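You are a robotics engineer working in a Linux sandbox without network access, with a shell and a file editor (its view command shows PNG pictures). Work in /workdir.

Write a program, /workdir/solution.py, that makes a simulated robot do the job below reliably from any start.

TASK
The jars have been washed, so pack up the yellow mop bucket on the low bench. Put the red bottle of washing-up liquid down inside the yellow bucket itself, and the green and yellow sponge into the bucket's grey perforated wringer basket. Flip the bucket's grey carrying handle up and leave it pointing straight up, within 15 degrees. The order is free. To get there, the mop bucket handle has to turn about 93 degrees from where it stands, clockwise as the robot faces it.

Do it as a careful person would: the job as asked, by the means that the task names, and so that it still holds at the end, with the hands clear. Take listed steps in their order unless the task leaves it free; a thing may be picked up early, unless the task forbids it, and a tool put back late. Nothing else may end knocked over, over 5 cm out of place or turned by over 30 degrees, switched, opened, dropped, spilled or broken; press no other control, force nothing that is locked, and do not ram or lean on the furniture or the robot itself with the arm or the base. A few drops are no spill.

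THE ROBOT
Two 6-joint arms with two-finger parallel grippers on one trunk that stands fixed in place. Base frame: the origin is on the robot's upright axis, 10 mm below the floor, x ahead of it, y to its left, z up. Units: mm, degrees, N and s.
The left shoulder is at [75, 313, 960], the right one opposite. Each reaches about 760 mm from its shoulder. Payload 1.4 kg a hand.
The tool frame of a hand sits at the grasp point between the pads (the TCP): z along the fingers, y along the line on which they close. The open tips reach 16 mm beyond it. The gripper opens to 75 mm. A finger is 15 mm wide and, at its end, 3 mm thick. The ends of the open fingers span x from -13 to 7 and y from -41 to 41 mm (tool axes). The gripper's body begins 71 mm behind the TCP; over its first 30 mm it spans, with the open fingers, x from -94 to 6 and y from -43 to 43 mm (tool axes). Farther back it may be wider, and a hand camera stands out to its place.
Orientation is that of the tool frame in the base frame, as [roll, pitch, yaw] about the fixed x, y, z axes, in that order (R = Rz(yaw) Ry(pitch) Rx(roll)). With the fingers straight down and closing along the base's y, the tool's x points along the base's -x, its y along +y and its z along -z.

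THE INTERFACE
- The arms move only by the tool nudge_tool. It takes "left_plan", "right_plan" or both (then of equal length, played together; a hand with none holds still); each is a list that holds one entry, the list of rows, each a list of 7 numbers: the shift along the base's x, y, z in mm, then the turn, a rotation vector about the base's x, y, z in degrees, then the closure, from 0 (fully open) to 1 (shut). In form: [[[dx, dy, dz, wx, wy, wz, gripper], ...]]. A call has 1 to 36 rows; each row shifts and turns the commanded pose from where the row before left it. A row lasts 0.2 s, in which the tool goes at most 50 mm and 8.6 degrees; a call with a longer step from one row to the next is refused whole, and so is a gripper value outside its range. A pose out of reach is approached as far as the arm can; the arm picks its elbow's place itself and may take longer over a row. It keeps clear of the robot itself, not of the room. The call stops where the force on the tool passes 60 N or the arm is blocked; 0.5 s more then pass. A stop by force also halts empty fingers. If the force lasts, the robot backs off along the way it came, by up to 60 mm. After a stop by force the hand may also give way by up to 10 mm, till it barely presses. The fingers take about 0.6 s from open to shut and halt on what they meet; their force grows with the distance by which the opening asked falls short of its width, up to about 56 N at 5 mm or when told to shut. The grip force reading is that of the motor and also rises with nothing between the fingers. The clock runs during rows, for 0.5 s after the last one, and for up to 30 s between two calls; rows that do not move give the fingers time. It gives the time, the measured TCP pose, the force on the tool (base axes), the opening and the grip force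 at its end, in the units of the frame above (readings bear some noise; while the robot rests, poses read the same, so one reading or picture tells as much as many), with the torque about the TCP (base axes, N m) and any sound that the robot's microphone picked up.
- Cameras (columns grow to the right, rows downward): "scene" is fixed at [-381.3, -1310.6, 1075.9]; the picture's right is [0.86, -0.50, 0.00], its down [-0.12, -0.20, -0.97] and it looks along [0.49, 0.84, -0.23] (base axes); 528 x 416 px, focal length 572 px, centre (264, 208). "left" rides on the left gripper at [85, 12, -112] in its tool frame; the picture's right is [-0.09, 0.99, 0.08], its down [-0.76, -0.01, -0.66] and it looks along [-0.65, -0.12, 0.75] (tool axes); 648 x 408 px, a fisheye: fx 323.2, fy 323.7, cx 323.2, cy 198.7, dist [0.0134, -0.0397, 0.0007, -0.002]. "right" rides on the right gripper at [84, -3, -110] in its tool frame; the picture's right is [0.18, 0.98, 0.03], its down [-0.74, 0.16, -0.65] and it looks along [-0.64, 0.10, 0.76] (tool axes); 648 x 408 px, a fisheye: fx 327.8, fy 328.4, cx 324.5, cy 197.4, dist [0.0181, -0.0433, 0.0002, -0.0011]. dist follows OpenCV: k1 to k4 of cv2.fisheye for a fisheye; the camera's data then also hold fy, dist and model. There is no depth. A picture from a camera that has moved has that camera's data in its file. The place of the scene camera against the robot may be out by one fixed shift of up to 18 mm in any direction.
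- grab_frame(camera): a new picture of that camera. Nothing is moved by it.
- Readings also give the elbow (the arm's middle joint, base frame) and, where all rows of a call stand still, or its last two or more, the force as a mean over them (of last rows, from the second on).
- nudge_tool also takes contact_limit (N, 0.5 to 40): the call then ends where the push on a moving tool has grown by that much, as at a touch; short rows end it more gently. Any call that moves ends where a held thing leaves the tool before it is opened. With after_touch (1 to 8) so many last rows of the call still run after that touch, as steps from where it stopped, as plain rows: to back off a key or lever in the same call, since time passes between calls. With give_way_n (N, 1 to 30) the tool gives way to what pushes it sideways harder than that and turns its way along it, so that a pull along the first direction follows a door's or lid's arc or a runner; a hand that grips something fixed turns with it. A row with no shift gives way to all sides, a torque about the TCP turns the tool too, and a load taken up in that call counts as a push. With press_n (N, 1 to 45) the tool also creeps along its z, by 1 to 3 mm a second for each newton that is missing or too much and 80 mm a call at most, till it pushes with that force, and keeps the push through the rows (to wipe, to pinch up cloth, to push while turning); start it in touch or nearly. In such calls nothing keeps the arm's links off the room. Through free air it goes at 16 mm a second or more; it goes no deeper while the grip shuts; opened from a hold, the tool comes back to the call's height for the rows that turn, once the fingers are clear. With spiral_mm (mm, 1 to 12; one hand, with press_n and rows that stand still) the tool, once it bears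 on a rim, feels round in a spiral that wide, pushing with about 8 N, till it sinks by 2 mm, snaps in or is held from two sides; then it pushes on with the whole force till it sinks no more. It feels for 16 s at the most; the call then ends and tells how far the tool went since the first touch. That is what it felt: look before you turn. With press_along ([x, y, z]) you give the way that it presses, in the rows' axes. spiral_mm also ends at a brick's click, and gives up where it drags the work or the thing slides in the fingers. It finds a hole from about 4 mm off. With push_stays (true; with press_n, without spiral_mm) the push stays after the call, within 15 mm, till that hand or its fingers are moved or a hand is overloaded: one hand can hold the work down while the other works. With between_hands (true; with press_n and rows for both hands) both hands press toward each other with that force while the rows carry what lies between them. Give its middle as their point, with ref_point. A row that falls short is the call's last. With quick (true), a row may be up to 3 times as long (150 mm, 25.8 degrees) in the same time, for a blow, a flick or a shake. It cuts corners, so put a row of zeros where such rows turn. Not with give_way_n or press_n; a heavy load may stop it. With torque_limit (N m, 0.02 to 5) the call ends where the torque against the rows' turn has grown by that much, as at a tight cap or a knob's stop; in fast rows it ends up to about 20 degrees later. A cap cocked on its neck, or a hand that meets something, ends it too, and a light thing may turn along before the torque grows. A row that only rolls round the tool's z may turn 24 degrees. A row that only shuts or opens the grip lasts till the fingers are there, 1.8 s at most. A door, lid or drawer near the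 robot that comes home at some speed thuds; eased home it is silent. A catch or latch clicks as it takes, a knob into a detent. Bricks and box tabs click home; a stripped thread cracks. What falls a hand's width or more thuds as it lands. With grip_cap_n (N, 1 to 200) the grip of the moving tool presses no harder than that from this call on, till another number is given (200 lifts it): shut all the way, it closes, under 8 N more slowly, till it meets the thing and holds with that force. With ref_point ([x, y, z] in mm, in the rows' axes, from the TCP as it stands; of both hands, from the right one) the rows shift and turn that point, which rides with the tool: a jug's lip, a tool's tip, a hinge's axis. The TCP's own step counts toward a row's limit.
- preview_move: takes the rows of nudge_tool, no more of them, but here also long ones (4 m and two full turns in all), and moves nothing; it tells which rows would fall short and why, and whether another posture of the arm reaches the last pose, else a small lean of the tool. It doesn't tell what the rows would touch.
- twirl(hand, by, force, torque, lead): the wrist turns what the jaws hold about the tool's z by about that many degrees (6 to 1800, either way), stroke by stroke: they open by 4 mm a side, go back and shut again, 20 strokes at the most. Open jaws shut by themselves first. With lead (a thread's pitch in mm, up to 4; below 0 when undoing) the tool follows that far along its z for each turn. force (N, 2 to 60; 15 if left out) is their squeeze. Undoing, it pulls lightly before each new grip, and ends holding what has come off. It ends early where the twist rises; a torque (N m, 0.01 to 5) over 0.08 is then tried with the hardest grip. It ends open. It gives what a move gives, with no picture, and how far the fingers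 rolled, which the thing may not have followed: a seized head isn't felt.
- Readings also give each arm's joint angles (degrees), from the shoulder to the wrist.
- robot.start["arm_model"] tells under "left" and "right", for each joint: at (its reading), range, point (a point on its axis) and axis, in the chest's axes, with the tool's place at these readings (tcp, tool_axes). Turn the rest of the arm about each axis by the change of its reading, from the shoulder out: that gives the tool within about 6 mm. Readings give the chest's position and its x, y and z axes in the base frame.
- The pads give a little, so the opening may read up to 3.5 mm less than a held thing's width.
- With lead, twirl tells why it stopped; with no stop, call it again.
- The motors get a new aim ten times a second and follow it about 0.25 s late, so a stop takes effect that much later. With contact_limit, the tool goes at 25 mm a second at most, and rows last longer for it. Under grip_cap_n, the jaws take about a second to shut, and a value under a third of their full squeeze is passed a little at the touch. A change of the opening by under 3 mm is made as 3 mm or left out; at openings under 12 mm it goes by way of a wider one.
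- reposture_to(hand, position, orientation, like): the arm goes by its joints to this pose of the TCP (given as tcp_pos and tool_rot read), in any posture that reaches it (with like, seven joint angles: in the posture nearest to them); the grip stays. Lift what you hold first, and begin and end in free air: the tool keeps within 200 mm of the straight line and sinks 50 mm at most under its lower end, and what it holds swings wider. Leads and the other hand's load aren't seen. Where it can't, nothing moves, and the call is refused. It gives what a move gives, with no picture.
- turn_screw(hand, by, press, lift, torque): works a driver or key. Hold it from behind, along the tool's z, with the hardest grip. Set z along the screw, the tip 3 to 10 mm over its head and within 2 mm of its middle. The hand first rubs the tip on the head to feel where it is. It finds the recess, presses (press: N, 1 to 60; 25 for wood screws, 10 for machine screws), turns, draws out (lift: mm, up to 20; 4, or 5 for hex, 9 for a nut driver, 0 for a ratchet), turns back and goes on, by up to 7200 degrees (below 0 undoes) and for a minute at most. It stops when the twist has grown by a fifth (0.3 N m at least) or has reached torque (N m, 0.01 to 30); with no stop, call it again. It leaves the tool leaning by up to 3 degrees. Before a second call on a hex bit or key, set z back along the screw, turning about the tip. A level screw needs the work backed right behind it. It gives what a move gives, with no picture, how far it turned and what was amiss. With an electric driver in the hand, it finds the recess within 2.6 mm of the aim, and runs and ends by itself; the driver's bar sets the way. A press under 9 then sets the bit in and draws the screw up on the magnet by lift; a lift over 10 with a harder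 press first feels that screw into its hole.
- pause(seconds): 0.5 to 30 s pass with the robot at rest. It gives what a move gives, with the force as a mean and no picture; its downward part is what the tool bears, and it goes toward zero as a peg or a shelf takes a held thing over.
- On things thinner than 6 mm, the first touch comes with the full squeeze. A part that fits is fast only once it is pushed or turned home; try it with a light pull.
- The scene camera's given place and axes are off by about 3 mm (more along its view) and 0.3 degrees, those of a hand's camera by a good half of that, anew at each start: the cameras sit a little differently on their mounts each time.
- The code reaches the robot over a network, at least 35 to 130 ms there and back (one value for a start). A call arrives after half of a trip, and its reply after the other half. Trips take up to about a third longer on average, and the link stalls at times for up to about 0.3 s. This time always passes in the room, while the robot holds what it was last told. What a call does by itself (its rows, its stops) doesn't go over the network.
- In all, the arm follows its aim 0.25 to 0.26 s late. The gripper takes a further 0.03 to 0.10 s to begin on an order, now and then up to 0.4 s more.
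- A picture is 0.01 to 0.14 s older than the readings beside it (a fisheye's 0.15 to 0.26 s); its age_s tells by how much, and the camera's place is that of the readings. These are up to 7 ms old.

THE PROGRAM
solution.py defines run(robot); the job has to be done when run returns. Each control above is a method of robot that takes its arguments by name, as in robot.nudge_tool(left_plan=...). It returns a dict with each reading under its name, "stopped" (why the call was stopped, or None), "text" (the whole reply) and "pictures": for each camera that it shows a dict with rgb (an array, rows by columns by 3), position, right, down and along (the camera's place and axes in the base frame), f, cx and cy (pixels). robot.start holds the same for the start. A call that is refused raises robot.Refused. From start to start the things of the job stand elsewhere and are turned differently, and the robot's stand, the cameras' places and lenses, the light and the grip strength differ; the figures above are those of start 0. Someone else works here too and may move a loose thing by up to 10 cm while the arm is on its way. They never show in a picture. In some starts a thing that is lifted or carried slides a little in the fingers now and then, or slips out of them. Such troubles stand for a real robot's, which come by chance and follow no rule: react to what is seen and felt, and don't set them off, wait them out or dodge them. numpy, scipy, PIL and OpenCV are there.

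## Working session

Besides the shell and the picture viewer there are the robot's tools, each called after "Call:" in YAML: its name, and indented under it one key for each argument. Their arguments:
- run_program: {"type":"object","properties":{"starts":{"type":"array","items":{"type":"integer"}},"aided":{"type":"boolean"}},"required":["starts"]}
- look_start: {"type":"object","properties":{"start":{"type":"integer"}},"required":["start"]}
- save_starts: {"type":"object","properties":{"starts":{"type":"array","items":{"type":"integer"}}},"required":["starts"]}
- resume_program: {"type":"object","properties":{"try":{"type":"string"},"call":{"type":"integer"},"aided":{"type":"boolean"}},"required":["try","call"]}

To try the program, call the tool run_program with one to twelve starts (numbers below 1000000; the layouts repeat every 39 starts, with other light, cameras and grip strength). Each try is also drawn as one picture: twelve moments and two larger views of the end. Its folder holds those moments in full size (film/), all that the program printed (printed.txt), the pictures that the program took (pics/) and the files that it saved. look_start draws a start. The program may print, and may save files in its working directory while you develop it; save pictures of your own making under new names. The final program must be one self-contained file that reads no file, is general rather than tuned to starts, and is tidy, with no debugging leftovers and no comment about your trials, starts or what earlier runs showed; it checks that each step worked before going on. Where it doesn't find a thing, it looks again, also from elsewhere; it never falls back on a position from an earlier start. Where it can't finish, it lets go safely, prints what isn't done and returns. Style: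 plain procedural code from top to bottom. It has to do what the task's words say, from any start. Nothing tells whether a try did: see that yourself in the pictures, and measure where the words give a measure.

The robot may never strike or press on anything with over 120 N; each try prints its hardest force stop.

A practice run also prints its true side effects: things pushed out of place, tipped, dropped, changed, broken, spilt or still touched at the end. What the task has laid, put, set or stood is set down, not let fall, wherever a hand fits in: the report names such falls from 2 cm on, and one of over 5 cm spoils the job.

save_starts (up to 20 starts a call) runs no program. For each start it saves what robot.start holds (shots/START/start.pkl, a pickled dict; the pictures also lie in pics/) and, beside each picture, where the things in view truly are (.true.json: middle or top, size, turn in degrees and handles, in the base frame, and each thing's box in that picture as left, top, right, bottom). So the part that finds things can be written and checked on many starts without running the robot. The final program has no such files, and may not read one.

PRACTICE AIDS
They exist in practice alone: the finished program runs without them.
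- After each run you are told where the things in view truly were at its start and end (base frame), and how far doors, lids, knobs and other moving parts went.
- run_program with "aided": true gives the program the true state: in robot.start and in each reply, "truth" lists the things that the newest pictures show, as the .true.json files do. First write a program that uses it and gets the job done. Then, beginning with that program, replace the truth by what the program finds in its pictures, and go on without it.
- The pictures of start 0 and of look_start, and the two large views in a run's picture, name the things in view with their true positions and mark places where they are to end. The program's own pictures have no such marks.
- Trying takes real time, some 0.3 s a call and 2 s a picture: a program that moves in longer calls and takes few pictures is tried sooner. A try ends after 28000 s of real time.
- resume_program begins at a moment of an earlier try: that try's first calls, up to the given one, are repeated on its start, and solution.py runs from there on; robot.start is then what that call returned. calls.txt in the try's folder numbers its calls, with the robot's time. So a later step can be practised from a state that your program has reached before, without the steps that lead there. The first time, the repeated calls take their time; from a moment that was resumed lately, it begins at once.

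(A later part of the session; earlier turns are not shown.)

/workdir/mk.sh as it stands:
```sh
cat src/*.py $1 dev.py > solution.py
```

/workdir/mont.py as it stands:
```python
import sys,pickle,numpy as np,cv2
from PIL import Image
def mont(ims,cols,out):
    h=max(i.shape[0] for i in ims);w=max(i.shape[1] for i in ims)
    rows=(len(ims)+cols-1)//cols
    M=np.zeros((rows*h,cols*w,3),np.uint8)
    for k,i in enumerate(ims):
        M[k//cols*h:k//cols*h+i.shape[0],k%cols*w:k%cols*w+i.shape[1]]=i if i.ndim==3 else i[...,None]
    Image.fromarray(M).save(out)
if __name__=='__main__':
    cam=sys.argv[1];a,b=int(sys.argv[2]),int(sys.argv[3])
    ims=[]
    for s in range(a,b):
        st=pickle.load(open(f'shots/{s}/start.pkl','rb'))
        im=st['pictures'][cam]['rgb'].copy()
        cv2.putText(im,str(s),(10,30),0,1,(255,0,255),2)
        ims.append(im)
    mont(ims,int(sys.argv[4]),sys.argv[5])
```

```bash
cd /workdir && cat src/f_things.py && ls runs/049_start3908 runs/049_start3908/pics | head -80 | tr '\n' ' '
```

```text
# ---------------------------------------------------------------- seeing the bottle, the sponge and the jar

def thing_solids(name):
    """A thing's convex parts about its middle, each with how much of it shows the thing's colour."""
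    if name == 'sponge':
        corners = np.array([[45, 25], [40, 30]])[:, None] * [[1, 1], [1, -1], [-1, 1], [-1, -1]]
        return [(share, vec(corners[..., :1], corners[..., 1:], z).reshape(-1, 3))
                for share, z in ((0.4, [-14, 9]), (1.0, [9, 15]))]
    around = np.arange(0, 360, 22.5)
    boxy = 1 + 0.07 * sin(2 * around[:, None]) ** 2 * [1, 1, 0]
    rings = [ring(size, around) * (boxy if size[0] > size[1] else 1) - 112 * UP for size in BOTTLE]
    parts = (0.8, rings[:2]), (LABEL, rings[1:3]), (0.9, rings[2:6]), (0.9, rings[5:7]), (0, rings[7:])
    return [(share, np.vstack(part)) for share, part in parts]


def bucket_parts(w, view):
    """Which part of the bucket shows in each pixel of a view."""
    return draw_bucket(view, inv(camera_pose(w['state'], view)) @ bucket_pose(w['state']), w['handle'])


def patches(w, view, name):
    """The pixels of the patches of a thing's colours that stand out from their surroundings, the clearest first."""
    clear, found = view['free'] * (cv2.dilate(bucket_parts(w, view), np.ones((5, 5))) == 0), []
    for key, least, step in SHADES[name]:
        _, labels, stats, _ = cv2.connectedComponentsWithStats((view[key] * clear > least).astype(np.uint8))
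        for i in np.nonzero(stats[1:, 4] >= 40)[0] + 1:
            inside = (labels == i).astype(np.uint8)
            around = cv2.dilate(inside, np.ones((17, 17))) > cv2.dilate(inside, np.ones((9, 9)))
            contrast = np.median(view[key][inside > 0]) - np.median(view[key][around & (clear > 0)].tolist() or [1])
            found.append((contrast / step, np.argwhere(inside)[:, ::-1]))
    return [pixels for contrast, pixels in sorted(found, key=lambda entry: -entry[0]) if contrast > 1]


def misfits(name, shares, paint, foam, tipped):
    """How badly each pixel suits the background and each solid. The green of a tipped sponge can look olive."""
    misfit = (paint - shares[:, None, None]) ** 2
    if name == 'sponge':
        misfit[0] = np.maximum(misfit[0], 0.4 * foam ** 2)
        misfit[1] = (0.4 + 0.2 * paint) * (1 - foam) ** 2 + 0.05 * paint
        misfit[2] *= 0.15 - 0.12 * foam if tipped else 1 - 0.4 * foam
    return misfit


def fit_thing(w, view, name, patch, poses, low, high):
    """The pose, out of `poses(p)`, whose outline matches a patch best, and how well (1 is perfect)."""
    to_camera, solids = inv(camera_pose(w['state'], view)), thing_solids(name)
    inside = np.zeros_like(view['free'])
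    inside[patch[:, 1], patch[:, 0]] = 1
    bucket = cv2.dilate(bucket_parts(w, view), np.ones((5, 5))) > 0
    middle = poses(np.add(low, high)[None] / 2)[0]
    whole = project(view, carry(to_camera @ middle, np.vstack([points for _, points in solids])))
    tipped = abs(middle[2, 2]) < 0.5
    scale = 60 / np.ptp(0.8 * whole if tipped else patch, axis=0).max()
    offset = 70 - scale * patch.mean(0)
    colour, yellow, free, bucket, inside = (
        cv2.warpAffine(image.astype(np.float32), np.c_[scale * np.eye(2), offset], (140, 140))
        for image in (view[name], view['yellow'], view['free'], bucket, inside))
    level = np.clip(np.percentile(view[name][patch[:, 1], patch[:, 0]], 70), 0.12, 0.4 if tipped else 1)
    around = (cv2.dilate(inside, np.ones((31, 31))) - cv2.dilate(inside, np.ones((15, 15)))) > 0.5
    ground = np.clip(np.percentile(colour[around].tolist() or [0], 85), 0, 0.7 * level)
    paint = np.clip(4 * (colour - ground) / (level - ground) - 1.2, 0, 1)
    paint = paint * ((name == 'bottle') | (yellow * bucket < 0.5))
    eye = inv(to_camera)[:2, 3]
    in_front = np.linalg.norm(middle[:2, 3] - eye) < np.linalg.norm(w['state'][:2] - eye) - 40
    seen = (free > 0.5) & ((bucket < 0.5) | (paint > 0.6) | in_front & (yellow > 0.5))
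    foam = np.clip(4 * yellow - 0.8, 0, 1) * (1 - bucket / 2)
    shares = np.array([0, *(share for share, _ in solids)])
    misfit = misfits(name, shares, paint, foam, tipped) * seen

    def drawings(p):
        """For each pose, the number of the solid that shows in each pixel."""
        parts = [carry(to_camera @ poses(p), points) for _, points in solids]
        corners = [np.round(16 * (scale * project(view, part) + offset)).astype(np.int32) for part in parts]
        for i, order in enumerate(np.argsort([-np.linalg.norm(part.mean(1), axis=1) for part in parts], axis=0).T):
            drawn = np.zeros(seen.shape, np.uint8)
            for k in order.tolist():
                cv2.fillConvexPoly(drawn, cv2.convexHull(corners[k][i]), k + 1, 8, 4)
            yield drawn

    def misses(drawn):
        return np.take_along_axis(misfit, drawn[None], 0)[0]

    p, _ = optimise(lambda p: np.array([misses(drawn).sum() for drawn in drawings(p)]), low, high, 30, 12 * len(low))
    drawn = next(drawings(p[None]))
    coloured = shares[drawn]
    unsure = (coloured == LABEL) | (drawn == 4) & tipped  # a lying bottle's neck can mirror the window
    zone = seen & (coloured + inside > 0) & ~unsure
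    match = 1 - misses(drawn)[zone].sum() / (misfit[0][zone].sum() + 1)
    return poses(p[None])[0], match - lack(coloured[seen].sum() / (coloured.sum() + 1), 0.6)


def spot_thing(w, view, name):
    """The pose of a thing that rests on the bench, or None if the view does not show it."""
    eye, bench, best = camera_pose(w['state'], view), w['state'][2] + 3, (0.72, None)
    for patch in patches(w, view, name):
        rays = sight(view, patch) @ eye[:3, :3].T
        ray = unit(rays.mean(0))
        for rank, (tipped, height, patch_height) in enumerate(RESTS[name]):
            distance = (bench + patch_height - eye[2, 3]) / min(ray[2], -1e-3)
            spot = (eye[:3, 3] + distance * ray)[:2]
            from_bucket = ellipse_gap(*(spot - w['state'][:2]) @ bucket_pose(w['state'])[:2, :2], *FOOT[:2])
            area = len(patch) * (distance / view['f']) ** 2
            if 300 < area < 16000 and 0 < from_bucket < 480 and np.hypot(spot[0], abs(spot[1]) - 300) < 780:
                resting = shift((bench + height) * UP) @ turn(tipped)
                T, match = fit_thing(w, view, name, patch, lambda p: shift(p * [1, 1, 0]) @ turn(p * UP) @ resting,
                                     [*spot - 60, -180], [*spot + 60, 180])
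                as_before = w[name] is not None and np.linalg.norm((T - w[name])[:3, 3]) < 40
                merit = match - 0.05 * (rank > 0) + 0.15 * (as_before and name == 'bottle')
                best = max(best, (merit, T), key=lambda entry: entry[0])
        if best[0] > 0.8:
            break
    return best[1]


def refit_thing(w, view, name):
    """The shift by which a close view shows a thing to be off its believed place, or None if it is not near that.
    One view tells little about distance, so there is little slack along the line of sight."""
    eye, middle = camera_pose(w['state'], view), w[name][:3, 3]
    covered = outline(view, [carry(inv(eye) @ w[name], points) for _, points in thing_solids(name)]) * view['free']
    if covered.sum() < 200:
        return np.zeros(3)
    line = unit(middle - eye[:3, 3])
    right = unit(np.cross(eye[:3, 1], line))
    axes, slack = np.array([right, np.cross(line, right), line]), np.array([32, 32, 6, 5])
    T, match = fit_thing(w, view, name, np.argwhere(covered)[:, ::-1], lambda p: (
        shift(middle + p[:, :3] @ axes) @ turn(p[:, 3:] * UP) @ shift(-middle) @ w[name]), -slack, slack)
    return T[:3, 3] - middle if match > 0.65 and np.linalg.norm(T[:3, 3] - middle) < 28 else None


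def spot_swivel(w, view):
    """The pose in the hand of the bottle that hangs by its cap."""
    tool, eye = tool_pose(w, view['camera']), camera_pose(w['state'], view)
    covered = outline(view, [carry(inv(eye) @ tool @ w['held'], points) for _, points in thing_solids('bottle')])
    return inv(tool) @ fit_thing(w, view, 'bottle', np.argwhere(covered)[:, ::-1],
                                 lambda p: tool @ turn(p) @ w['held'], [-5, -40, -5], [5, 40, 5])[0]


def sponge_comes_along(before, after):
    """Tells if the sponge's green shows in the same place between the fingers in two views."""
    between = vec(*np.meshgrid([-45, 45], [-35, 35], [-30, 45])).reshape(-1, 3)
    zone = outline(after, [carry(inv(after['mount']), between)]) * after['free']
    first, second = (cv2.morphologyEx((view['sponge'] > 0.08) * zone, cv2.MORPH_OPEN, np.ones((15, 15))) > 0
                     for view in (before, after))
    return (first & second).sum() > 0.75 * (first | second).sum() + 200


def shows_packed(w, view, name):
    """Tells if the sponge's colours show inside the basket, or the bottle's or its cap's inside the bucket itself."""
    in_camera = inv(camera_pose(w['state'], view)) @ bucket_pose(w['state'])
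    rim, x, part, size = (BASKET_RIM, BASKET_X, 5, 18) if name == 'sponge' else (WALL_TOP, 0, 2, 10)
    inside = outline(view, [carry(in_camera, ring(rim, np.arange(0, 360, 10), x))]) * (bucket_parts(w, view) == part)
    inside = cv2.erode(inside, np.ones((5, 5))) * view['free'] > 0
    if name == 'sponge':
        shows = (view['sponge'] > 0.08) | (view['yellow'] > 0.4)
    else:
        red, light = (view[key] - np.median(view[key][inside].tolist() or [0]) for key in ('bottle', 'light'))
        shows = (red > 0.18) | (view['yellow'] < 0.4) & (light > 0)
    pixels = int(size * view['f'] / np.linalg.norm(carry(in_camera, vec([x], 0, 200)))) + 1
    disc = cv2.getStructuringElement(cv2.MORPH_ELLIPSE, (pixels, pixels))
    return bool(view['tracked'] and cv2.erode((shows & inside).astype(np.uint8), disc).any())


def spot_jar(w, views):
    """The middle of the big jar's foot, from its dark outline and its bright lid, or None if it is out of view."""
    grid = vec(*np.meshgrid(np.arange(200, 900, 8), np.arange(-850, 100, 8)), w['state'][2]).reshape(-1, 3)
    grid, score = grid[np.linalg.norm(grid - w['state'][:3], axis=1) > 330, None], 0
    z = np.linspace(0, 320, 14)
    r = np.interp(z, *JAR)
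    radii, heights, dark = np.r_[r, r, [JAR[1][-1]] * 24], np.r_[z, z, [JAR[0][-1]] * 24], np.r_[[1] * 28, [-1] * 24]
    for view in views:
        eye = camera_pose(w['state'], view)
        x, y, height = np.moveaxis(eye[:3, 3] - grid, -1, 0)
        spread = np.degrees(np.arccos(np.clip((r + np.gradient(r, z) * (height - z)) / np.hypot(x, y), -1, 1)))
        angles = atan2(y, x) + np.c_[spread, -spread, np.tile(np.arange(0, 360, 15), (len(grid), 1))]
        light = np.where(view['free'] > 0, view['light'], np.nan)
        inner, outer = (project(view, carry(inv(eye), grid + vec(size * cos(angles), size * sin(angles), heights)))
                        for size in (radii - 9, radii + 9))
        inner, outer = sample(light, np.clip([inner, outer], 0, np.subtract(light.shape[::-1], 1)), 0)
        score = score + np.nansum(np.clip(dark * (outer - inner), -0.25, 0.25) - 0.06, axis=1)
    return grid[score.argmax(), 0] if score.max() > 0 else None


def spot_handle(w, views):
    """The angle from upright at which a smooth grey bar with two edges shows best, and how clearly."""
    angles, score = np.arange(-93, 93.1, 1.0), 0
    frames = bucket_pose(w['state']) @ handle_frame(angles)
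    line = carry(frames, ring(HANDLE, np.linspace(195, 345, 61)))
    along, up = unit(np.gradient(line, axis=1)), frames[:, None, :3, 2]
    for view in views:
        eye = camera_pose(w['state'], view)
        normal = unit(np.cross(along, line - eye[:3, 3]))
        half = np.hypot(HANDLE_BAR[0] * (normal * np.cross(along, up)).sum(-1), HANDLE_BAR[1] * (normal * up).sum(-1))
        middle, edge = (project(view, carry(inv(eye), line + s * half[..., None] * normal)) for s in (0, 1))
        across, colours = edge - middle, np.log(cv2.GaussianBlur(view['rgb'].astype(np.float32), (0, 0), 0.8) + 10)
        pixels = np.array([middle + s * (across + 3 * unit(across)) for s in (0, -1, 1)])
        inside, *beside = np.stack([sample(channel, pixels) for channel in cv2.split(colours)], -1)
        contrast = np.clip([np.linalg.norm(side - inside, axis=-1) for side in beside], 0, 0.4).mean(0)
        rough = np.clip(np.linalg.norm(np.gradient(inside, axis=1), axis=-1), 0, 0.2)
        merit = contrast - 0.12 - 2 * rough - 0.5 * np.clip(sample(view['yellow'], middle) - 0.4, 0, 1)
        score = score + (merit * sample(view['free'], middle, 0)).sum(1)
    return angles[score.argmax()], score.max()
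runs/049_start3908: calls.txt film film.png pics printed.txt solution.py  runs/049_start3908/pics: 000_left.json 000_left.png 000_right.json 000_right.png 000_scene.json 000_scene.png 003_scene.json 003_scene.png 007_left.json 007_left.png 009_left.json 009_left.png 013_left.json 013_left.png 018_right.json 018_right.png 021_right.json 021_right.png 024_right.json 024_right.png 025_scene.json 025_scene.png 028_right.json 028_right.png 031_right.json 031_right.png 032_scene.json 032_scene.png 035_right.json 035_right.png 038_right.json 038_right.png 039_scene.json 039_scene.png 042_right.json 042_right.png 045_right.json 045_right.png 046_scene.json 046_scene.png 049_right.json 049_right.png 052_right.json 052_right.png 053_scene.json 053_scene.png 055_right.json 055_right.png 058_right.json 058_right.png 059_scene.json 059_scene.png 060_scene.json 060_scene.png 066_left.json 066_left.png 069_left.json 069_left.png 073_left.json 073_left.png 087_left.json 087_left.png 088_scene.json 088_scene.png 092_left.json 092_left.png 093_scene.json 093_scene.png 099_left.json 099_left.png 100_scene.json 
```

```bash
cd /workdir && cat src/b_cam.py; cat dev.py lib.py t6.py
```

```text
# ---------------------------------------------------------------- what is truly where
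# One Kalman filter holds the bucket's place and turn, the scene camera's error, and for each arm the errors of
# its six joint readings and a shift. Every picture of the bucket improves all of them.

SLOT = {'bucket': np.arange(0, 4), 'scene': np.arange(4, 10), 'left': np.arange(10, 19), 'right': np.arange(19, 28)}
DRIFT = {'scene': np.zeros(6), 'left': np.r_[[0.12] * 3, [0.3] * 3, [0.7] * 3]}
DRIFT['right'] = DRIFT['left']


def first_covariance():
    """Joint errors turn a hand by degrees, yet they largely cancel in the place of its fingertips."""
    cov = np.diag(np.r_[100, 100, 30, 30, [0.3] * 3, [8] * 3, ([2.5] * 6 + [3] * 3) * 2] ** 2.0)
    q = np.array([0.0, 45, 90, 35, 90, 0])
    lever = (arm_shape('left', q + np.eye(6))[0] - arm_shape('left', q)[0])[:, :3, 3] / [4, 7, 4]
    for hand in SIDE:
        joints = np.ix_(SLOT[hand][:6], SLOT[hand][:6])
        cov[joints] = np.linalg.inv(np.linalg.inv(cov[joints]) + lever @ lever.T)
    return cov


def bucket_pose(state):
    return shift(state[..., :3]) @ turn(vec(0, 0, state[..., 3]))


def read_pose(w, hand):
    axes = Rotation.from_euler('xyz', w['read'][hand + '_tool_rot'], degrees=True).as_matrix()
    return pose(axes, w['read'][hand + '_tcp_pos'])


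def true_pose(state, hand, q):
    """Where the tool truly is when its joints read q."""
    error = state[..., SLOT[hand]]
    return shift(error[..., 6:]) @ arm_shape(hand, q + error[..., :6])[0]


def joints_for(w, hand, T):
    """What the joints have to read for the tool to be truly at T, and the degrees they then have to spare."""
    error = w['state'][SLOT[hand]]
    true = arm_joints(hand, shift(-error[6:]) @ T)
    q = true - error[:6]
    return q, np.minimum(np.minimum(q - JOINT_MIN, JOINT_MAX - q).min(-1), true[..., 2] - JOINT_MIN[2])


def joints_now(w, hand):
    return arm_joints(hand, read_pose(w, hand))


def tool_pose(w, hand):
    return true_pose(w['state'], hand, joints_now(w, hand))


# ---------------------------------------------------------------- pictures

def project(view, points):
    """Pixels of points given in the camera's frame."""
    r = np.hypot(points[..., 0], points[..., 1]) + 1e-9
    if view.get('model') == 'fisheye':
        t = np.minimum(np.arctan2(r, points[..., 2]), 1.45)
        scale = t * np.polyval([*view['dist'][::-1], 1], t * t) / r
    else:
        scale = 1 / np.maximum(points[..., 2], 1)
    return points[..., :2] * scale[..., None] * [view['f'], view.get('fy', view['f'])] + [view['cx'], view['cy']]


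def sight(view, pixels):
    """Directions, in the camera's frame, in which pixels look."""
    xy = (np.asarray(pixels, float) - [view['cx'], view['cy']]) / [view['f'], view.get('fy', view['f'])]
    d = np.linalg.norm(xy, axis=-1) + 1e-9
    if view.get('model') == 'fisheye':
        t = np.linspace(0, 1.45, 400)
        off_axis = np.interp(d, t * np.polyval([*view['dist'][::-1], 1], t * t), t)
        return unit(vec(xy[..., 0], xy[..., 1], d / np.tan(off_axis)))
    return unit(vec(xy[..., 0], xy[..., 1], 1))


def sample(image, pixels, order=1):
    return map_coordinates(image, [pixels[..., 1], pixels[..., 0]], order=order)


def outline(view, solids):
    """The pixels covered by convex solids, each given by points in the camera's frame."""
    mask = np.zeros(view['rgb'].shape[:2], np.uint8)
    for points in solids:
        cv2.fillConvexPoly(mask, cv2.convexHull(np.round(project(view, points) * 16).astype(np.int32)), 1, 8, 4)
    return mask


def make_view(w, camera, picture):
    """A picture with its camera's data, its colour maps and the part of it that the gripper leaves free."""
    view = dict(picture, camera=camera)
    u, _, v = np.linalg.svd(np.column_stack([picture['right'], picture['down'], picture['along']]))
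    view['given'] = pose(u @ v, picture['position'])
    free = np.ones(view['rgb'].shape[:2], np.uint8)
    if camera in SIDE:
        view['joints'] = joints_now(w, camera)
        view['mount'] = w['mount'][camera] = inv(read_pose(w, camera)) @ view['given']
        finger = np.array([[-9, -1, 17], [8, -1, 15], [8, 3, 15], [9, -1, -68], [9, 25, -68], [9, 24, -52],
                           [-96, -1, -68], [-96, -1, -55]]) + [0, w['read'][camera + '_width'] / 2, 0]
        body = vec(*np.meshgrid([-60, 9], np.linspace(-62, 62, 7), [-63, -120])).reshape(-1, 3)
        free -= outline(view, [carry(inv(view['mount']), part) for part in (finger, finger * [1, -1, 1], body)])
        rows, columns = np.indices(free.shape)
        free[np.hypot(columns - view['cx'], rows - view['cy']) > 1.02 * view['f']] = 0
    view['free'] = cv2.erode(free, np.ones((7, 7), np.uint8), borderValue=0).astype(np.float32)
    r, g, b = cv2.split(cv2.GaussianBlur(view['rgb'].astype(np.float32), (0, 0), 0.6))
    yellow = np.minimum(r, 1.3 * g) - b - 2 * np.maximum(0, g - 1.15 * r) - np.maximum(0, r - 1.5 * g)
    view['yellow'] = np.clip(yellow / (np.maximum(r, g) + 12) / 0.6, 0, 1)
    view['chroma'] = (r ** 1.5 + g ** 1.5) / 2 - b ** 1.5
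    r, g, b = cv2.split(cv2.GaussianBlur(view['rgb'].astype(np.float32), (0, 0), 1.0))
    view['bottle'] = (r - np.maximum(g, b)) / (r + 30)
    view['sponge'] = (g - np.maximum(r, 0.35 * r + 0.65 * b)) / (g + 20)
    view['light'] = np.log(r + g + b + 20)
    return view


def camera_pose(state, view):
    if view['camera'] in SIDE:
        return true_pose(state, view['camera'], view['joints']) @ view['mount']
    error = state[..., SLOT['scene']]
    return shift(error[..., 3:]) @ view['given'] @ turn(error[..., :3])


# ================= DEV wrapper
import pickle as _pk, traceback as _tb, time as _time, copy as _copy, sys as _sys
class _Spy:
    def __init__(s, robot):
        s.r=robot; s.start=robot.start; s.Refused=robot.Refused; s.log=[]; s.calls=[]; s.last=dict(robot.start); s.truth={}; s.w=None
        s.note(robot.start)
        for c,p in robot.start['pictures'].items(): s.pic(c,p)
    def note(s,r):
        for t in r.get('truth') or []: s.truth.setdefault(t['name'],{}).update(t)
    def pic(s,c,p):
        st=[f.name for f in _tb.extract_stack() if f.name not in('call','wrapped','pic','grab','look','run','attempt','<module>') and not f.name.startswith('_run')]
        s.log.append(dict(tag=f"c{len(s.calls)} {'/'.join(st[-2:])}",cam=c,pic=p,truth=_copy.deepcopy(s.truth),w=s.w and _copy.deepcopy({k:v for k,v in s.w.items() if k!='read'}),read={k:v for k,v in s.last.items() if k not in('pictures','truth','text')}))
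    def __getattr__(s,name):
        def call(**kw):
            r=getattr(s.r,name)(**kw); s.last.update(r); s.note(r)
            s.calls.append((name,kw,{k:v for k,v in r.items() if k!='pictures'}))
            if name=='grab_frame': s.pic(kw['camera'],r['pictures'][kw['camera']])
            else:
                x=[l for l in r['text'].splitlines() if not l.startswith(('t:','left_','right_','chest','left joints allow','right joints allow','stops so far','stopped','hardest'))]
                if x: print('!',len(s.calls)-1,' / '.join(x))
            return r
        return call
def _tt(n):
    t=SPY.truth.get({'bottle':'washing-up liquid'}.get(n,n))
    if not t: return np.zeros(3),0,0
    if n=='bottle': return np.array(t['centre']),t['yaw'],t['tilt']
    c=np.array(t['corners'])[:,:2];d=max([c[1]-c[0],c[2]-c[1]],key=np.linalg.norm)
    return np.array(t['centre']),atan2(d[1],d[0]),t['top_z']-t['centre'][2]
def _e(n,P):
    if P is None: return 'None'
    c,y,t=_tt(n); return f"{P[:3,3]-c} dyaw {(atan2(P[1,0],P[0,0])-y+90)%180-90:.0f} tilt {np.degrees(np.arccos(np.clip(P[2,2],-1,1))):.0f}/{t}"
def _B(w):
    hd=SPY.truth.get('mop bucket handle')
    return f"B {w['state'][:3]-hd['pivot']+246*UP} {hd['pivot'][:2]} {hd['now']}" if hd else f"B {w['state'][:4]}"
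def _h(w,h): return f"{h[0]} lag {lag(w,h)} w {w['read'][h+'_width']} {w['read'][h+'_grasp_force']}"
def _P(*a): print(f"[{len(SPY.log)-1} c{len(SPY.calls)} t{SPY.last['t']:.0f}]",*a)
def _hook(name,after,before=None):
    f=globals()[name]
    def wrapped(*a,**k):
        if before: before(*a,**k)
        r=f(*a,**k)
        if after: after(r,*a,**k)
        return r
    globals()[name]=wrapped
_M={}
_hook('make_view',lambda r,w,*a:setattr(SPY,'w',w))
_hook('fit_thing',lambda r,*a:_M.update(m=round(r[1],2)))
_hook('optimise',lambda r,*a:_M.update(p=r[0],c=round(r[1],1)))
_hook('spot_thing',lambda r,w,v,n:_P('spot',n,v['camera'],_e(n,r),_M.get('m'),_B(w)))
_hook('refit_thing',lambda r,w,v,n,*a:_P('refit',n,r,_M.get('m'),'was',_e(n,w[n]),_B(w)))
_hook('spot_jar',lambda r,*a:_P('jar',r,SPY.truth.get('jar lid',{}).get('centre')))
_hook('search_bucket',lambda r,w,v:print('SEARCH' if len(SPY.log)>3 else 'search',len(SPY.log)-1,r,w['state'][:4]-_M['s'],_B(w)),lambda w,v:_M.update(s=w['state'][:4].copy()))
_hook('plan_grasp',lambda r,w,h,n:_P('plan',n,h,np.round(r[1:],1),'q',joints_for(w,h,r[0])[0].round(),'held',(inv(r[0])@w[n])[:3,3].round()))
_hook('plan_place',lambda r,w,h,n:_P('place',round(r[1],1),_M['p'],_h(w,h),f"W {w[h]['weight']:.1f}",_e(n,tool_pose(w,h)@w['held'])))
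_hook('plan_push',lambda r,w,h,s,d,*a:_P('push',h,carry(inv(bucket_pose(w['state'])),s[None])[0].round(),round(r[0]),_M['p'].round(1)))
_hook('plan_wipe',lambda r,w,h,s:_P('wipe',h,round(r[0]),_M['p'].round(),round(span(h,_tt('sponge')[0]))))
def _iou(r,a,b):
    z=outline(b,[carry(inv(b['mount']),vec(*np.meshgrid([-45,45],[-35,35],[-30,45])).reshape(-1,3))])*b['free']
    f,s=(cv2.morphologyEx((v['sponge']>.08)*z,cv2.MORPH_OPEN,np.ones((15,15)))>0 for v in(a,b));_P('along',r,f.sum(),s.sum(),round((f&s).sum()/((f|s).sum()+1),2),'z',round(_tt('sponge')[0][2]-SPY.w['state'][2]))
_hook('sponge_comes_along',_iou)
_hook('plan_drag',lambda r,w,h,s:_P('push',h,'[drag]',round(r[0]),_M['p'].round()))
_hook('plan_hoist',lambda r,w,h:_P('standup',h,round(r[0]),_M['p'].round(),round(span(h,r[1][0,:3,3]))))
_hook('spot_swivel',lambda r,w,v:_P('swivel',_M['p'],_M['m'],_e('bottle',tool_pose(w,v['camera'])@r)))
_hook('plan_handle',lambda r,w,h:_P('plan_handle',h,round(r[0],1),r[1].round()))
_hook('spot_handle',lambda r,w,v:print('handle',np.round(r),_B(w)))
_hook('is_packed',lambda r,rb,w,n:_M.pop('ip') and _P('packed',n,r,carry(inv(bucket_pose(w['state'])),_tt(n)[0][None])[0],_tt(n)[2],_B(w)),lambda rb,w,n:_M.update(ip=n in w['carrier']))
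_hook('slide_bucket',lambda r,rb,w,s:print('drawn',s,w['state'][:3]-w['home'],round(w['state'][3]),_B(w)))
def _grip(r,rb,w,h,width,*a):
    fn=_sys._getframe(2).f_code.co_name
    if fn in('take_hold','set_down','stand_up','drag'): rb.grab_frame(camera=h); _P('grip',fn,_h(w,h),_B(w))
_hook('set_grip',_grip)
_hook('settle',lambda r,rb,w,h:np.linalg.norm(lag(w,h))>5 and _P('  settle',_h(w,h),round(w[h]['weight'],1)))
def _sl(r,rb,w,h,*a):
    fn=_sys._getframe(2).f_code.co_name
    if fn in('move_in','haul'): fn=_sys._getframe(3).f_code.co_name
    if fn!='slide': _P('  mv',fn,_h(w,h),_e(w['holding'][1],tool_pose(w,h)@w['held']) if w['holding'] else '',_B(w))
_hook('slide',_sl);_hook('follow',lambda r,rb,w,h,*a:_sys._getframe(2).f_code.co_name in('slide','travel','settle') or _P('  fl',_sys._getframe(2).f_code.co_name,_h(w,h),_B(w)))
_run=run
def run(robot):
    global SPY
    np.set_printoptions(precision=1,suppress=True,linewidth=200)
    SPY=_Spy(robot)
    import io,contextlib
    buf=io.StringIO()
    with contextlib.redirect_stdout(buf):
        try: _run(SPY)
        except Exception: print('CRASH',_tb.format_exc()[-900:].replace('\n','\nCRASH '))
    open('full.txt','w').write(buf.getvalue())
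    print(*[l[:90] for l in buf.getvalue().splitlines() if l.startswith(('Mishap','CRASH','{','Not','Done','!'))][-12:],sep='\n')
    _pk.dump(SPY.log,open('log.pkl','wb')); _pk.dump(SPY.calls,open('calls.pkl','wb'))
import pickle,glob,sys,time,os
from common import *
from mont import mont
SRC=''.join(open(f).read() for f in sorted(glob.glob('src/*.py')))
exec(SRC)
from vis0 import truepose
np.set_printoptions(precision=2,suppress=True,linewidth=220)
def replay(run,upto=99):
    L=pickle.load(open(run+'/log.pkl','rb'))[:upto]
    w=dict(read=L[0]['read'],mount={},state=np.r_[500,0,385,np.zeros(25)],cov=first_covariance(),handle=93.)
    V=[make_view(w,l['cam'],l['pic']) for l in L[:3]];search_bucket(w,V)
    for l in L[3:]:
        w['read']=l['read'];V.append(make_view(w,l['cam'],l['pic']));track_bucket(w,V[-1])
    return w,V,L
def gam(im):return (255*(im/255.)**0.7).astype(np.uint8)
_LOG={}
def getlog(run):
    if run not in _LOG: _LOG.clear(); _LOG[run]=pickle.load(open(f'runs/{run}/log.pkl','rb'))
    return _LOG[run]
def wv(l):
    w=dict(l['w'],read=l['read']); return w,make_view(w,l['cam'],l['pic'])
def tpose(l,n):
    t=l['truth'][{'bottle':'washing-up liquid'}.get(n,n)]
    if n=='bottle': return shift(t['centre'])@turn(t['yaw']*UP),t['tilt']
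    c=np.array(t['corners'])[:,:2];d=max([c[1]-c[0],c[2]-c[1]],key=np.linalg.norm)
    return shift(t['centre'])@turn(atan2(d[1],d[0])*UP),t['top_z']-t['centre'][2]
def crop(w,v,n,T,size=320,text='',img=None):
    C=inv(camera_pose(w['state'],v))@T
    P=[project(v,carry(C,p)) for _,p in thing_solids(n)]
    A=np.vstack(P);s=size*.7/np.ptp(A,axis=0).max();o=size/2-s*(A.max(0)+A.min(0))/2
    im=cv2.warpAffine(gam(v['rgb']) if img is None else img,np.c_[s*np.eye(2),o],(size,size))
    for p in P: cv2.polylines(im,[cv2.convexHull(np.round(16*(s*p+o)).astype(np.int32))],True,(0,255,255),1,16,4)
    cv2.putText(im,text,(4,size-6),0,.45,(255,0,255),1);return im
from lib import *
ims=[]
for a in sys.argv[2:]:
    r,idx=a.split(':',1);L=pickle.load(open(f'runs/{r}/log.pkl','rb'))
    for i in eval(idx):
        im=gam(L[i]['pic']['rgb']);cv2.putText(im,f"{r} {i%len(L)} {L[i]['cam']} {L[i]['tag']}",(10,400),0,.6,(255,0,255),2);ims.append(im)
mont(ims,int(sys.argv[1]),'v/a.png')
```

```bash
cd /workdir && ls runs/049_start3910/pics | grep png | tr '\n' ' '; cat > t70.py <<'E'
import sys,cv2,numpy as np
from PIL import Image
from mont import mont
ims=[]
for a in sys.argv[2:]:
    r,ns=a.split(':')
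    for n in ns.split(','):
        import glob
        f=glob.glob(f'runs/{r}/pics/{int(n):03d}_*.png')[0]
        im=np.array(Image.open(f).convert('RGB'));cv2.putText(im,f[5:],(10,400),0,.6,(255,0,255),2);ims.append(im)
mont(ims,int(sys.argv[1]),'v/a.png')
E
python t70.py 2 049_start3908:28,31,35,38; sed -n 25,45p runs/049_start3908/calls.txt | cut -c1-120
```

```text
000_left.png 000_right.png 000_scene.png 003_scene.png 007_left.png 009_left.png 014_left.png 019_right.png 022_right.png 026_right.png 027_scene.png 032_left.png 035_left.png 037_left.png 053_left.png 054_scene.png 064_left.png 065_scene.png 070_left.png 071_scene.png 077_left.png 078_scene.png 086_left.png 088_left.png 093_left.png 094_scene.png 095_scene.png 100_right.png 108_scene.png 110_right.png 112_right.png 120_scene.png 122_right.png 124_right.png 132_scene.png 134_right.png 136_right.png 139_right.png 140_scene.png 142_right.png 144_right.png 145_scene.png 147_right.png 149_right.png 150_scene.png 152_right.png 154_right.png 155_scene.png 157_right.png 159_right.png 160_scene.png 161_scene.png 164_left.png 168_left.png 169_scene.png 177_left.png 178_scene.png 179_scene.png 180_scene.png 25 79.0 s nudge_tool
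26 79.1 s grab_frame
27 92.0 s nudge_tool
28 92.0 s grab_frame
29 92.4 s grab_frame
30 99.0 s nudge_tool
31 99.0 s grab_frame
32 111.1 s nudge_tool
33 111.1 s grab_frame
34 111.5 s grab_frame
35 117.9 s nudge_tool
36 118.0 s grab_frame
37 130.1 s nudge_tool
38 130.1 s grab_frame
39 130.5 s grab_frame
40 137.1 s nudge_tool
41 137.2 s grab_frame
42 149.7 s nudge_tool
43 149.8 s grab_frame
44 150.1 s grab_frame
45 150.3 s grab_frame
```

View /workdir/v/a.png

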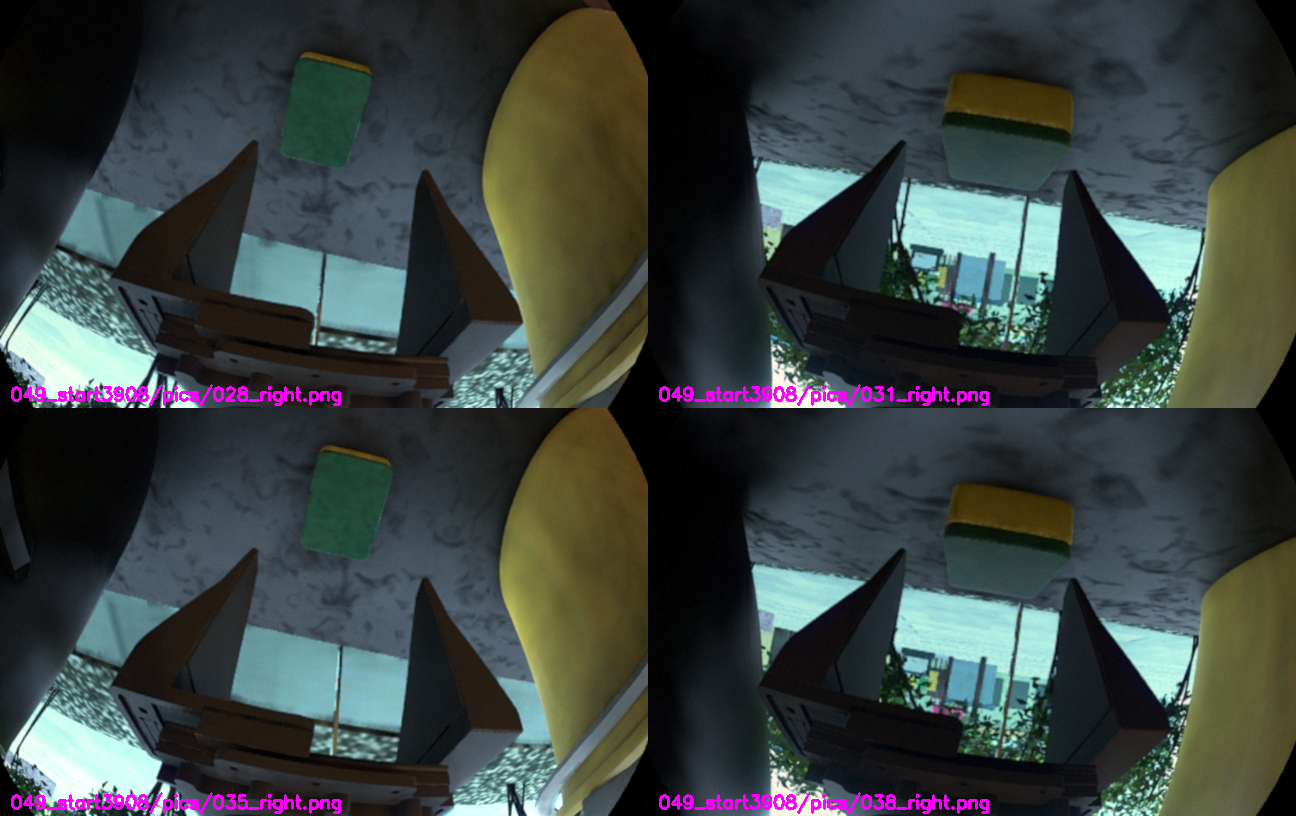

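```bash
cd /workdir && python t70.py 2 049_start3910:136,139,142,144; sh mk.sh; wc -l solution.py
```

```text
1699 solution.py
```

View /workdir/v/a.png

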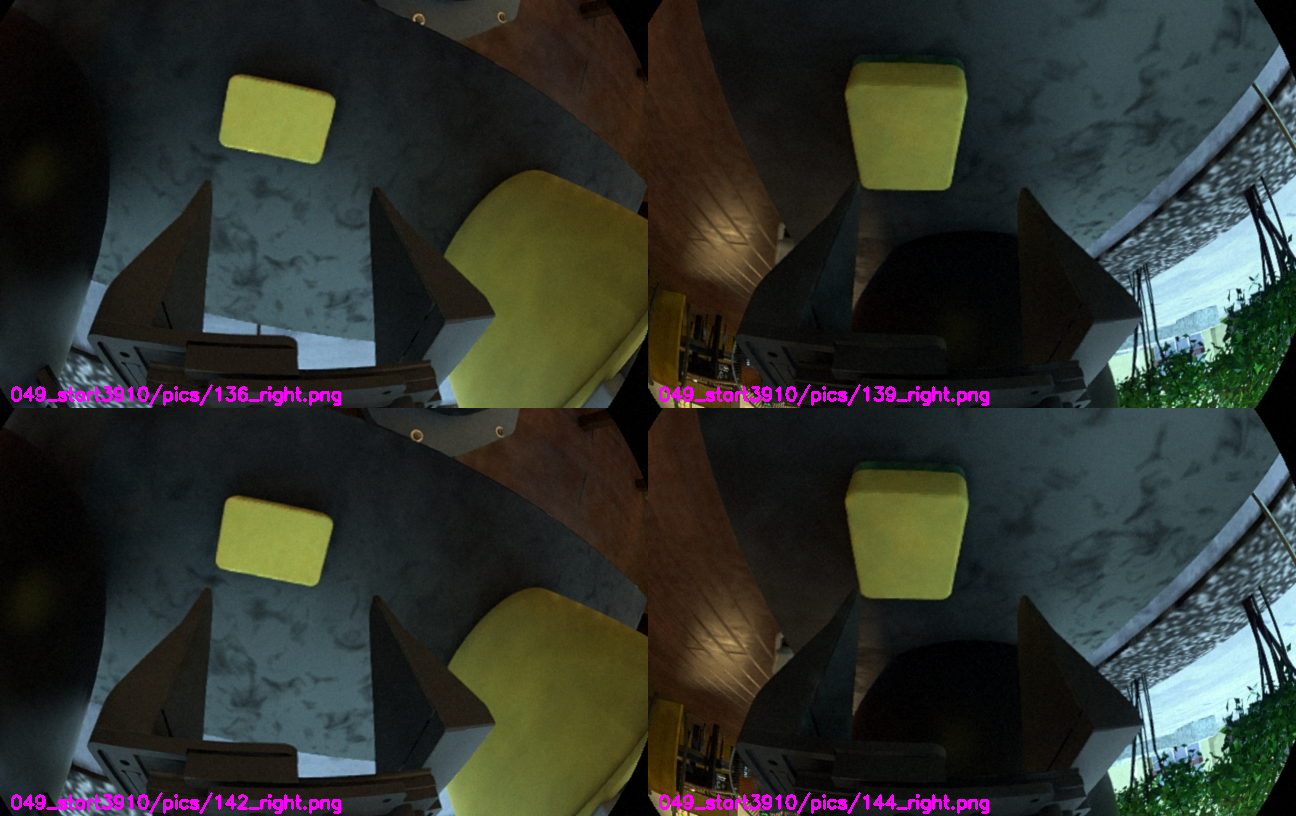

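Call:
run_program:
  starts: [3908,3910]
  aided: true

```text
start 3908: the program ran to its end; ended at 291 s after 119 calls; force stops 0; side effects: none; picture: runs/050_start3908/film.png
truly, at the start (base frame, mm): washing-up liquid middle [466.0, 292.0, 488.0], turned -34.0 degrees; mop bucket top [411.0, -10.0, 379.0], turned -7.0 degrees; sponge middle [534.0, -306.0, 391.0]; mop bucket top [565.0, -30.0, 532.0], turned -7.0 degrees; mop bucket handle middle [489.0, -114.0, 616.0], turned to 93.0 degrees (shut 93.0, open -93.0)
truly, at the end (base frame, mm): washing-up liquid middle [390.0, 3.0, 492.0], turned -105.0 degrees; mop bucket top [411.0, -10.0, 379.0], turned -7.0 degrees; sponge middle [534.0, -306.0, 391.0]; mop bucket top [565.0, -30.0, 532.0], turned -7.0 degrees; mop bucket handle middle [501.0, -23.0, 714.0], turned to 0.5 degrees (shut 93.0, open -93.0); jar lid middle [456.0, -607.0, 792.0], turned -90.0 degrees
truly, parts that move: mop bucket handle turns from 93 (shut) to -93 (open) degrees: 93 at the start, 0.5 to 93 on the way, 0.5 at the end
Mishap: the sponge is no longer where it was
Mishap: the sponge is no longer where it was
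Mishap: the sponge is no longer where it was
Mishap: the sponge is no longer where it was
Mishap: the sponge is no longer where it was
Not done: putting the sponge in.

start 3910: the program ran to its end; ended at 514 s after 164 calls; force stops 0; side effects: none; picture: runs/050_start3910/film.png
truly, at the start (base frame, mm): washing-up liquid middle [534.0, 383.0, 496.0], turned 71.0 degrees; mop bucket top [640.0, 171.0, 388.0], turned -169.0 degrees; sponge middle [612.0, -180.0, 400.0]; mop bucket top [487.0, 141.0, 541.0], turned -169.0 degrees; mop bucket handle middle [533.0, 245.0, 625.0], turned to 93.0 degrees (shut 93.0, open -93.0)
truly, at the end (base frame, mm): washing-up liquid middle [657.0, 186.0, 500.0], turned 123.0 degrees; sponge middle [476.0, -212.0, 400.0]; mop bucket top [487.0, 141.0, 541.0], turned -169.0 degrees; mop bucket handle middle [551.0, 155.0, 723.0], turned to 0.6 degrees (shut 93.0, open -93.0); jar lid middle [557.0, -482.0, 801.0], turned -105.0 degrees
truly, parts that move: mop bucket handle turns from 93 (shut) to -93 (open) degrees: 93 at the start, 0.6 to 93 on the way, 0.6 at the end
Mishap: the fingers did not get round the sponge
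Mishap: the sponge is no longer where it was
Mishap: the sponge is no longer where it was
Mishap: the sponge is no longer where it was
Mishap: the sponge is no longer where it was
Mishap: the sponge is no longer where it was
Not done: putting the sponge in.
```

```bash
cd /workdir && grep -h "refit sponge\|spot sponge" runs/050_start3908/full.txt | cut -c1-130 | head -8; grep -h "refit sponge\|spot sponge\|wipe" runs/050_start3910/full.txt | cut -c1-130 | head -16; cat t61.py t42.py; grep -n "SHADES\|RESTS\|LABEL" -A2 src/a_head.py
```

```text
[9 c17 t51] spot sponge right [-5.6  4.5  4.7] dyaw 3 tilt 0/16.0 0.5 B [5.  3.3 1.7] [501.0, -22.0] 93.0
[11 c20 t58] spot sponge right [ 3.3 -0.8  4.1] dyaw -1 tilt 0/16.0 0.51 B [5.2 3.  1.1] [501.0, -22.0] 93.0
[12 c22 t69] refit sponge None 0.54 was [ 3.3 -0.8  4.1] dyaw -1 tilt 0/16.0 B [5.2 3.  1.1] [501.0, -22.0] 93.0
[14 c25 t76] spot sponge right [4.4 0.9 4. ] dyaw 0 tilt 0/16.0 0.48 B [5.1 3.3 1. ] [501.0, -22.0] 93.0
[15 c27 t87] refit sponge None 0.59 was [4.4 0.9 4. ] dyaw 0 tilt 0/16.0 B [5.1 3.3 1. ] [501.0, -22.0] 93.0
[17 c30 t93] spot sponge right [4.4 0.7 4. ] dyaw -1 tilt 0/16.0 0.49 B [5.3 3.  1. ] [501.0, -22.0] 93.0
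[18 c32 t105] refit sponge None 0.56 was [4.4 0.7 4. ] dyaw -1 tilt 0/16.0 B [5.3 3.  1. ] [501.0, -22.0] 93.0
[20 c35 t111] spot sponge right [5.  0.6 3.9] dyaw 1 tilt 0/16.0 0.49 B [5.4 3.1 0.9] [501.0, -22.0] 93.0
[9 c19 t55] spot sponge right [ 1.3  1.  -2.4] dyaw 0 tilt 0/16.0 0.51 B [ 7.  -1.8 -5.4] [551.0, 154.0] 93.0
[29 c75 t183] spot sponge right [ 8.  -3.1 -2.9] dyaw 1 tilt 0/16.0 0.63 B [ 8.4 -1.4 -5.9] [551.0, 154.0] 93.0
[29 c75 t183] wipe right 39 [ 18.  39. -26.  38.   1.] 565
[29 c75 t183] wipe right 39 [-19.  36. 114.  37.   1.] 565
[29 c75 t183] wipe right 39 [ 18.  39. -27.  38.   1.] 565
[31 c83 t232] spot sponge right [10.9 -4.3 -5. ] dyaw 0 tilt 90/33.0 0.81 B [ 8.3 -1.4 -6. ] [551.0, 154.0] 93.0
[32 c85 t234] spot sponge right [11.2 -4.7 -5.1] dyaw -1 tilt 90/33.0 0.79 B [ 8.2 -1.3 -6.1] [551.0, 154.0] 93.0
[32 c85 t234] wipe right 1 [  8.  27. -36.   0.   1.] 522
[32 c85 t234] wipe right 1 [  8.  27. -36.   0.   1.] 522
[32 c85 t234] wipe right 1 [  8.  27. -36.   0.   1.] 522
[34 c93 t284] spot sponge right [15.3 -5.4 10.9] dyaw 0 tilt 90/16.0 0.89 B [ 8.5 -1.5 -6.1] [551.0, 154.0] 93.0
[35 c95 t287] spot sponge right [12.3 -2.3 11. ] dyaw -0 tilt 90/16.0 0.87 B [ 8.3 -1.6 -6. ] [551.0, 154.0] 93.0
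[36 c97 t298] refit sponge [-4.3  7.1  0.2] 0.82 was [12.3 -2.3 11. ] dyaw -0 tilt 90/16.0 B [ 8.3 -1.6 -6. ] [551.0, 154.0] 93.0
[37 c100 t300] refit sponge [-2.8  3.   3.9] 0.8 was [ 8.   4.9 11.3] dyaw -0 tilt 90/16.0 B [ 8.3 -1.6 -6. ] [551.0, 154.0] 93.0
[41 c111 t318] spot sponge right [ 8.3 -3.1 -4. ] dyaw 3 tilt 180/16.0 0.69 B [ 8.5 -1.6 -6. ] [551.0, 154.0] 93.0
[41 c111 t318] wipe right 0 [  9.  25. -24.   0.   1.] 490
from lib import *
import lib
ims=[];f=lib.fit_thing
for a in sys.argv[1:]:
    run,i,n,k=a.split(':');L=getlog(run);w,v=wv(L[int(i)]);track_bucket(w,v);M=[]
    lib.fit_thing=lambda *a:(lambda r:(M.append(r),r)[1])(f(*a))
    r=(spot_thing if k=='s' else refit_thing)(w,v,n);print(a,np.round([m for _,m in M],2)[:10],r is not None,w['state'][SLOT[v['camera']]])
    T,m=max(M,key=lambda e:e[1]) if k=='r' or r is not None else max(M[1::2],key=lambda e:e[1])
    mp=np.dstack([v['yellow'],3*v['sponge'],0*v['yellow']]) if n=='sponge' else np.dstack([v['bottle']*1.5]*3)
    ims+=[crop(w,v,n,T,260,f'{i} {m:.2f}'),crop(w,v,n,T,260,img=(255*np.clip(mp,0,1)).astype(np.uint8))]
mont(ims,6,'v/a.png')
# sponge views cache: spot + refit errors
from lib import *
from multiprocessing import Pool
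name=sys.argv[1]
def collect(run):
    txt=open(f'runs/{run}/full.txt').read();L=getlog(run);import re
    return [(run,int(i),k,L[int(i)]) for i,k in re.findall(r'\[(\d+) c\d+ t\d+\] (spot|refit) '+name,txt) if not run.startswith('025') or 15<int(i)<24]
if len(sys.argv)>2:
    pickle.dump([x for a in sys.argv[2:] for p in sorted(glob.glob('runs/'+a)) for x in collect(os.path.basename(p))],open(f'cache_{name}.pkl','wb'))
D=[d for d in pickle.load(open(f'cache_{name}.pkl','rb')) if d[1] not in(5,8)]
def one(j):
    run,i,k,l=D[j];w,v=wv(l);track_bucket(w,v);import lib
    M={};f=lib.fit_thing
    def g(*a):
        r=f(*a);M['m']=max(M.get('m',-9),r[1]);return r
    lib.fit_thing=g
    r=spot_thing(w,v,name) if k=='spot' else refit_thing(w,v,name)
    lib.fit_thing=f
    T=tpose(l,name)[0];d=np.linalg.norm(camera_pose(w['state'],v)[:3,3]-T[:3,3])
    k=k if k=='refit' else 'lying' if name=='bottle' and tpose(l,name)[1]>45 else 'near' if d<400 else 'far'
    if r is None: return run,i,k,None,M.get('m',-9)
    P=r if k!='refit' else shift(r)@w[name]
    return run,i,k,np.r_[(P-T)[:3,3],(atan2(P[1,0],P[0,0])-atan2(T[1,0],T[0,0])+90)%180-90],M.get('m',1)
if __name__=='__main__':
    R=Pool(2).map(one,range(len(D)))
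    for k in sorted({r[2] for r in R if r[3] is not None}):
        E=np.array([r[3] for r in R if r[2]==k and r[3] is not None]);m=[r[4] for r in R if r[2]==k and r[3] is not None]
        print(k,len(E),'sd',E.std(0),'max',abs(E).max(0),'match',np.percentile(m,[0,5,50]),'none',[(r[0][:3]+'_'+r[0][9:],r[1],round(float(r[4]),2)) for r in R if r[2]==k and r[3] is None])
    print([(r[0][:3]+'_'+r[0][9:],r[1],round(float(r[4]),2)) for r in R if r[2]=='lying' and r[3] is not None and np.linalg.norm(r[3][:3])>30][:14])
38:LABEL = 0.25  # the share of red in the bottle's label
39-RELEASE = {'bottle': 44.0, 'sponge': 74.0}  # openings that let go
40-
--
42:SHADES = {'bottle': [('bottle', 0.3, 0.2), ('bottle', 0.45, 0.17)],
43-          'sponge': [('sponge', 0.1, 0.07), ('yellow', 0.4, 0.35)]}
44-
--
46:RESTS = {'bottle': [((0, 0, 0), 112, 150), ((90, 0, 0), 25, 25)],
47-         'sponge': [((0, 0, 0), 16, 30), ((90, 0, 0), 30, 30), ((180, 0, 0), 15, 20), ((0, 90, 0), 45, 45)]}
48-
```

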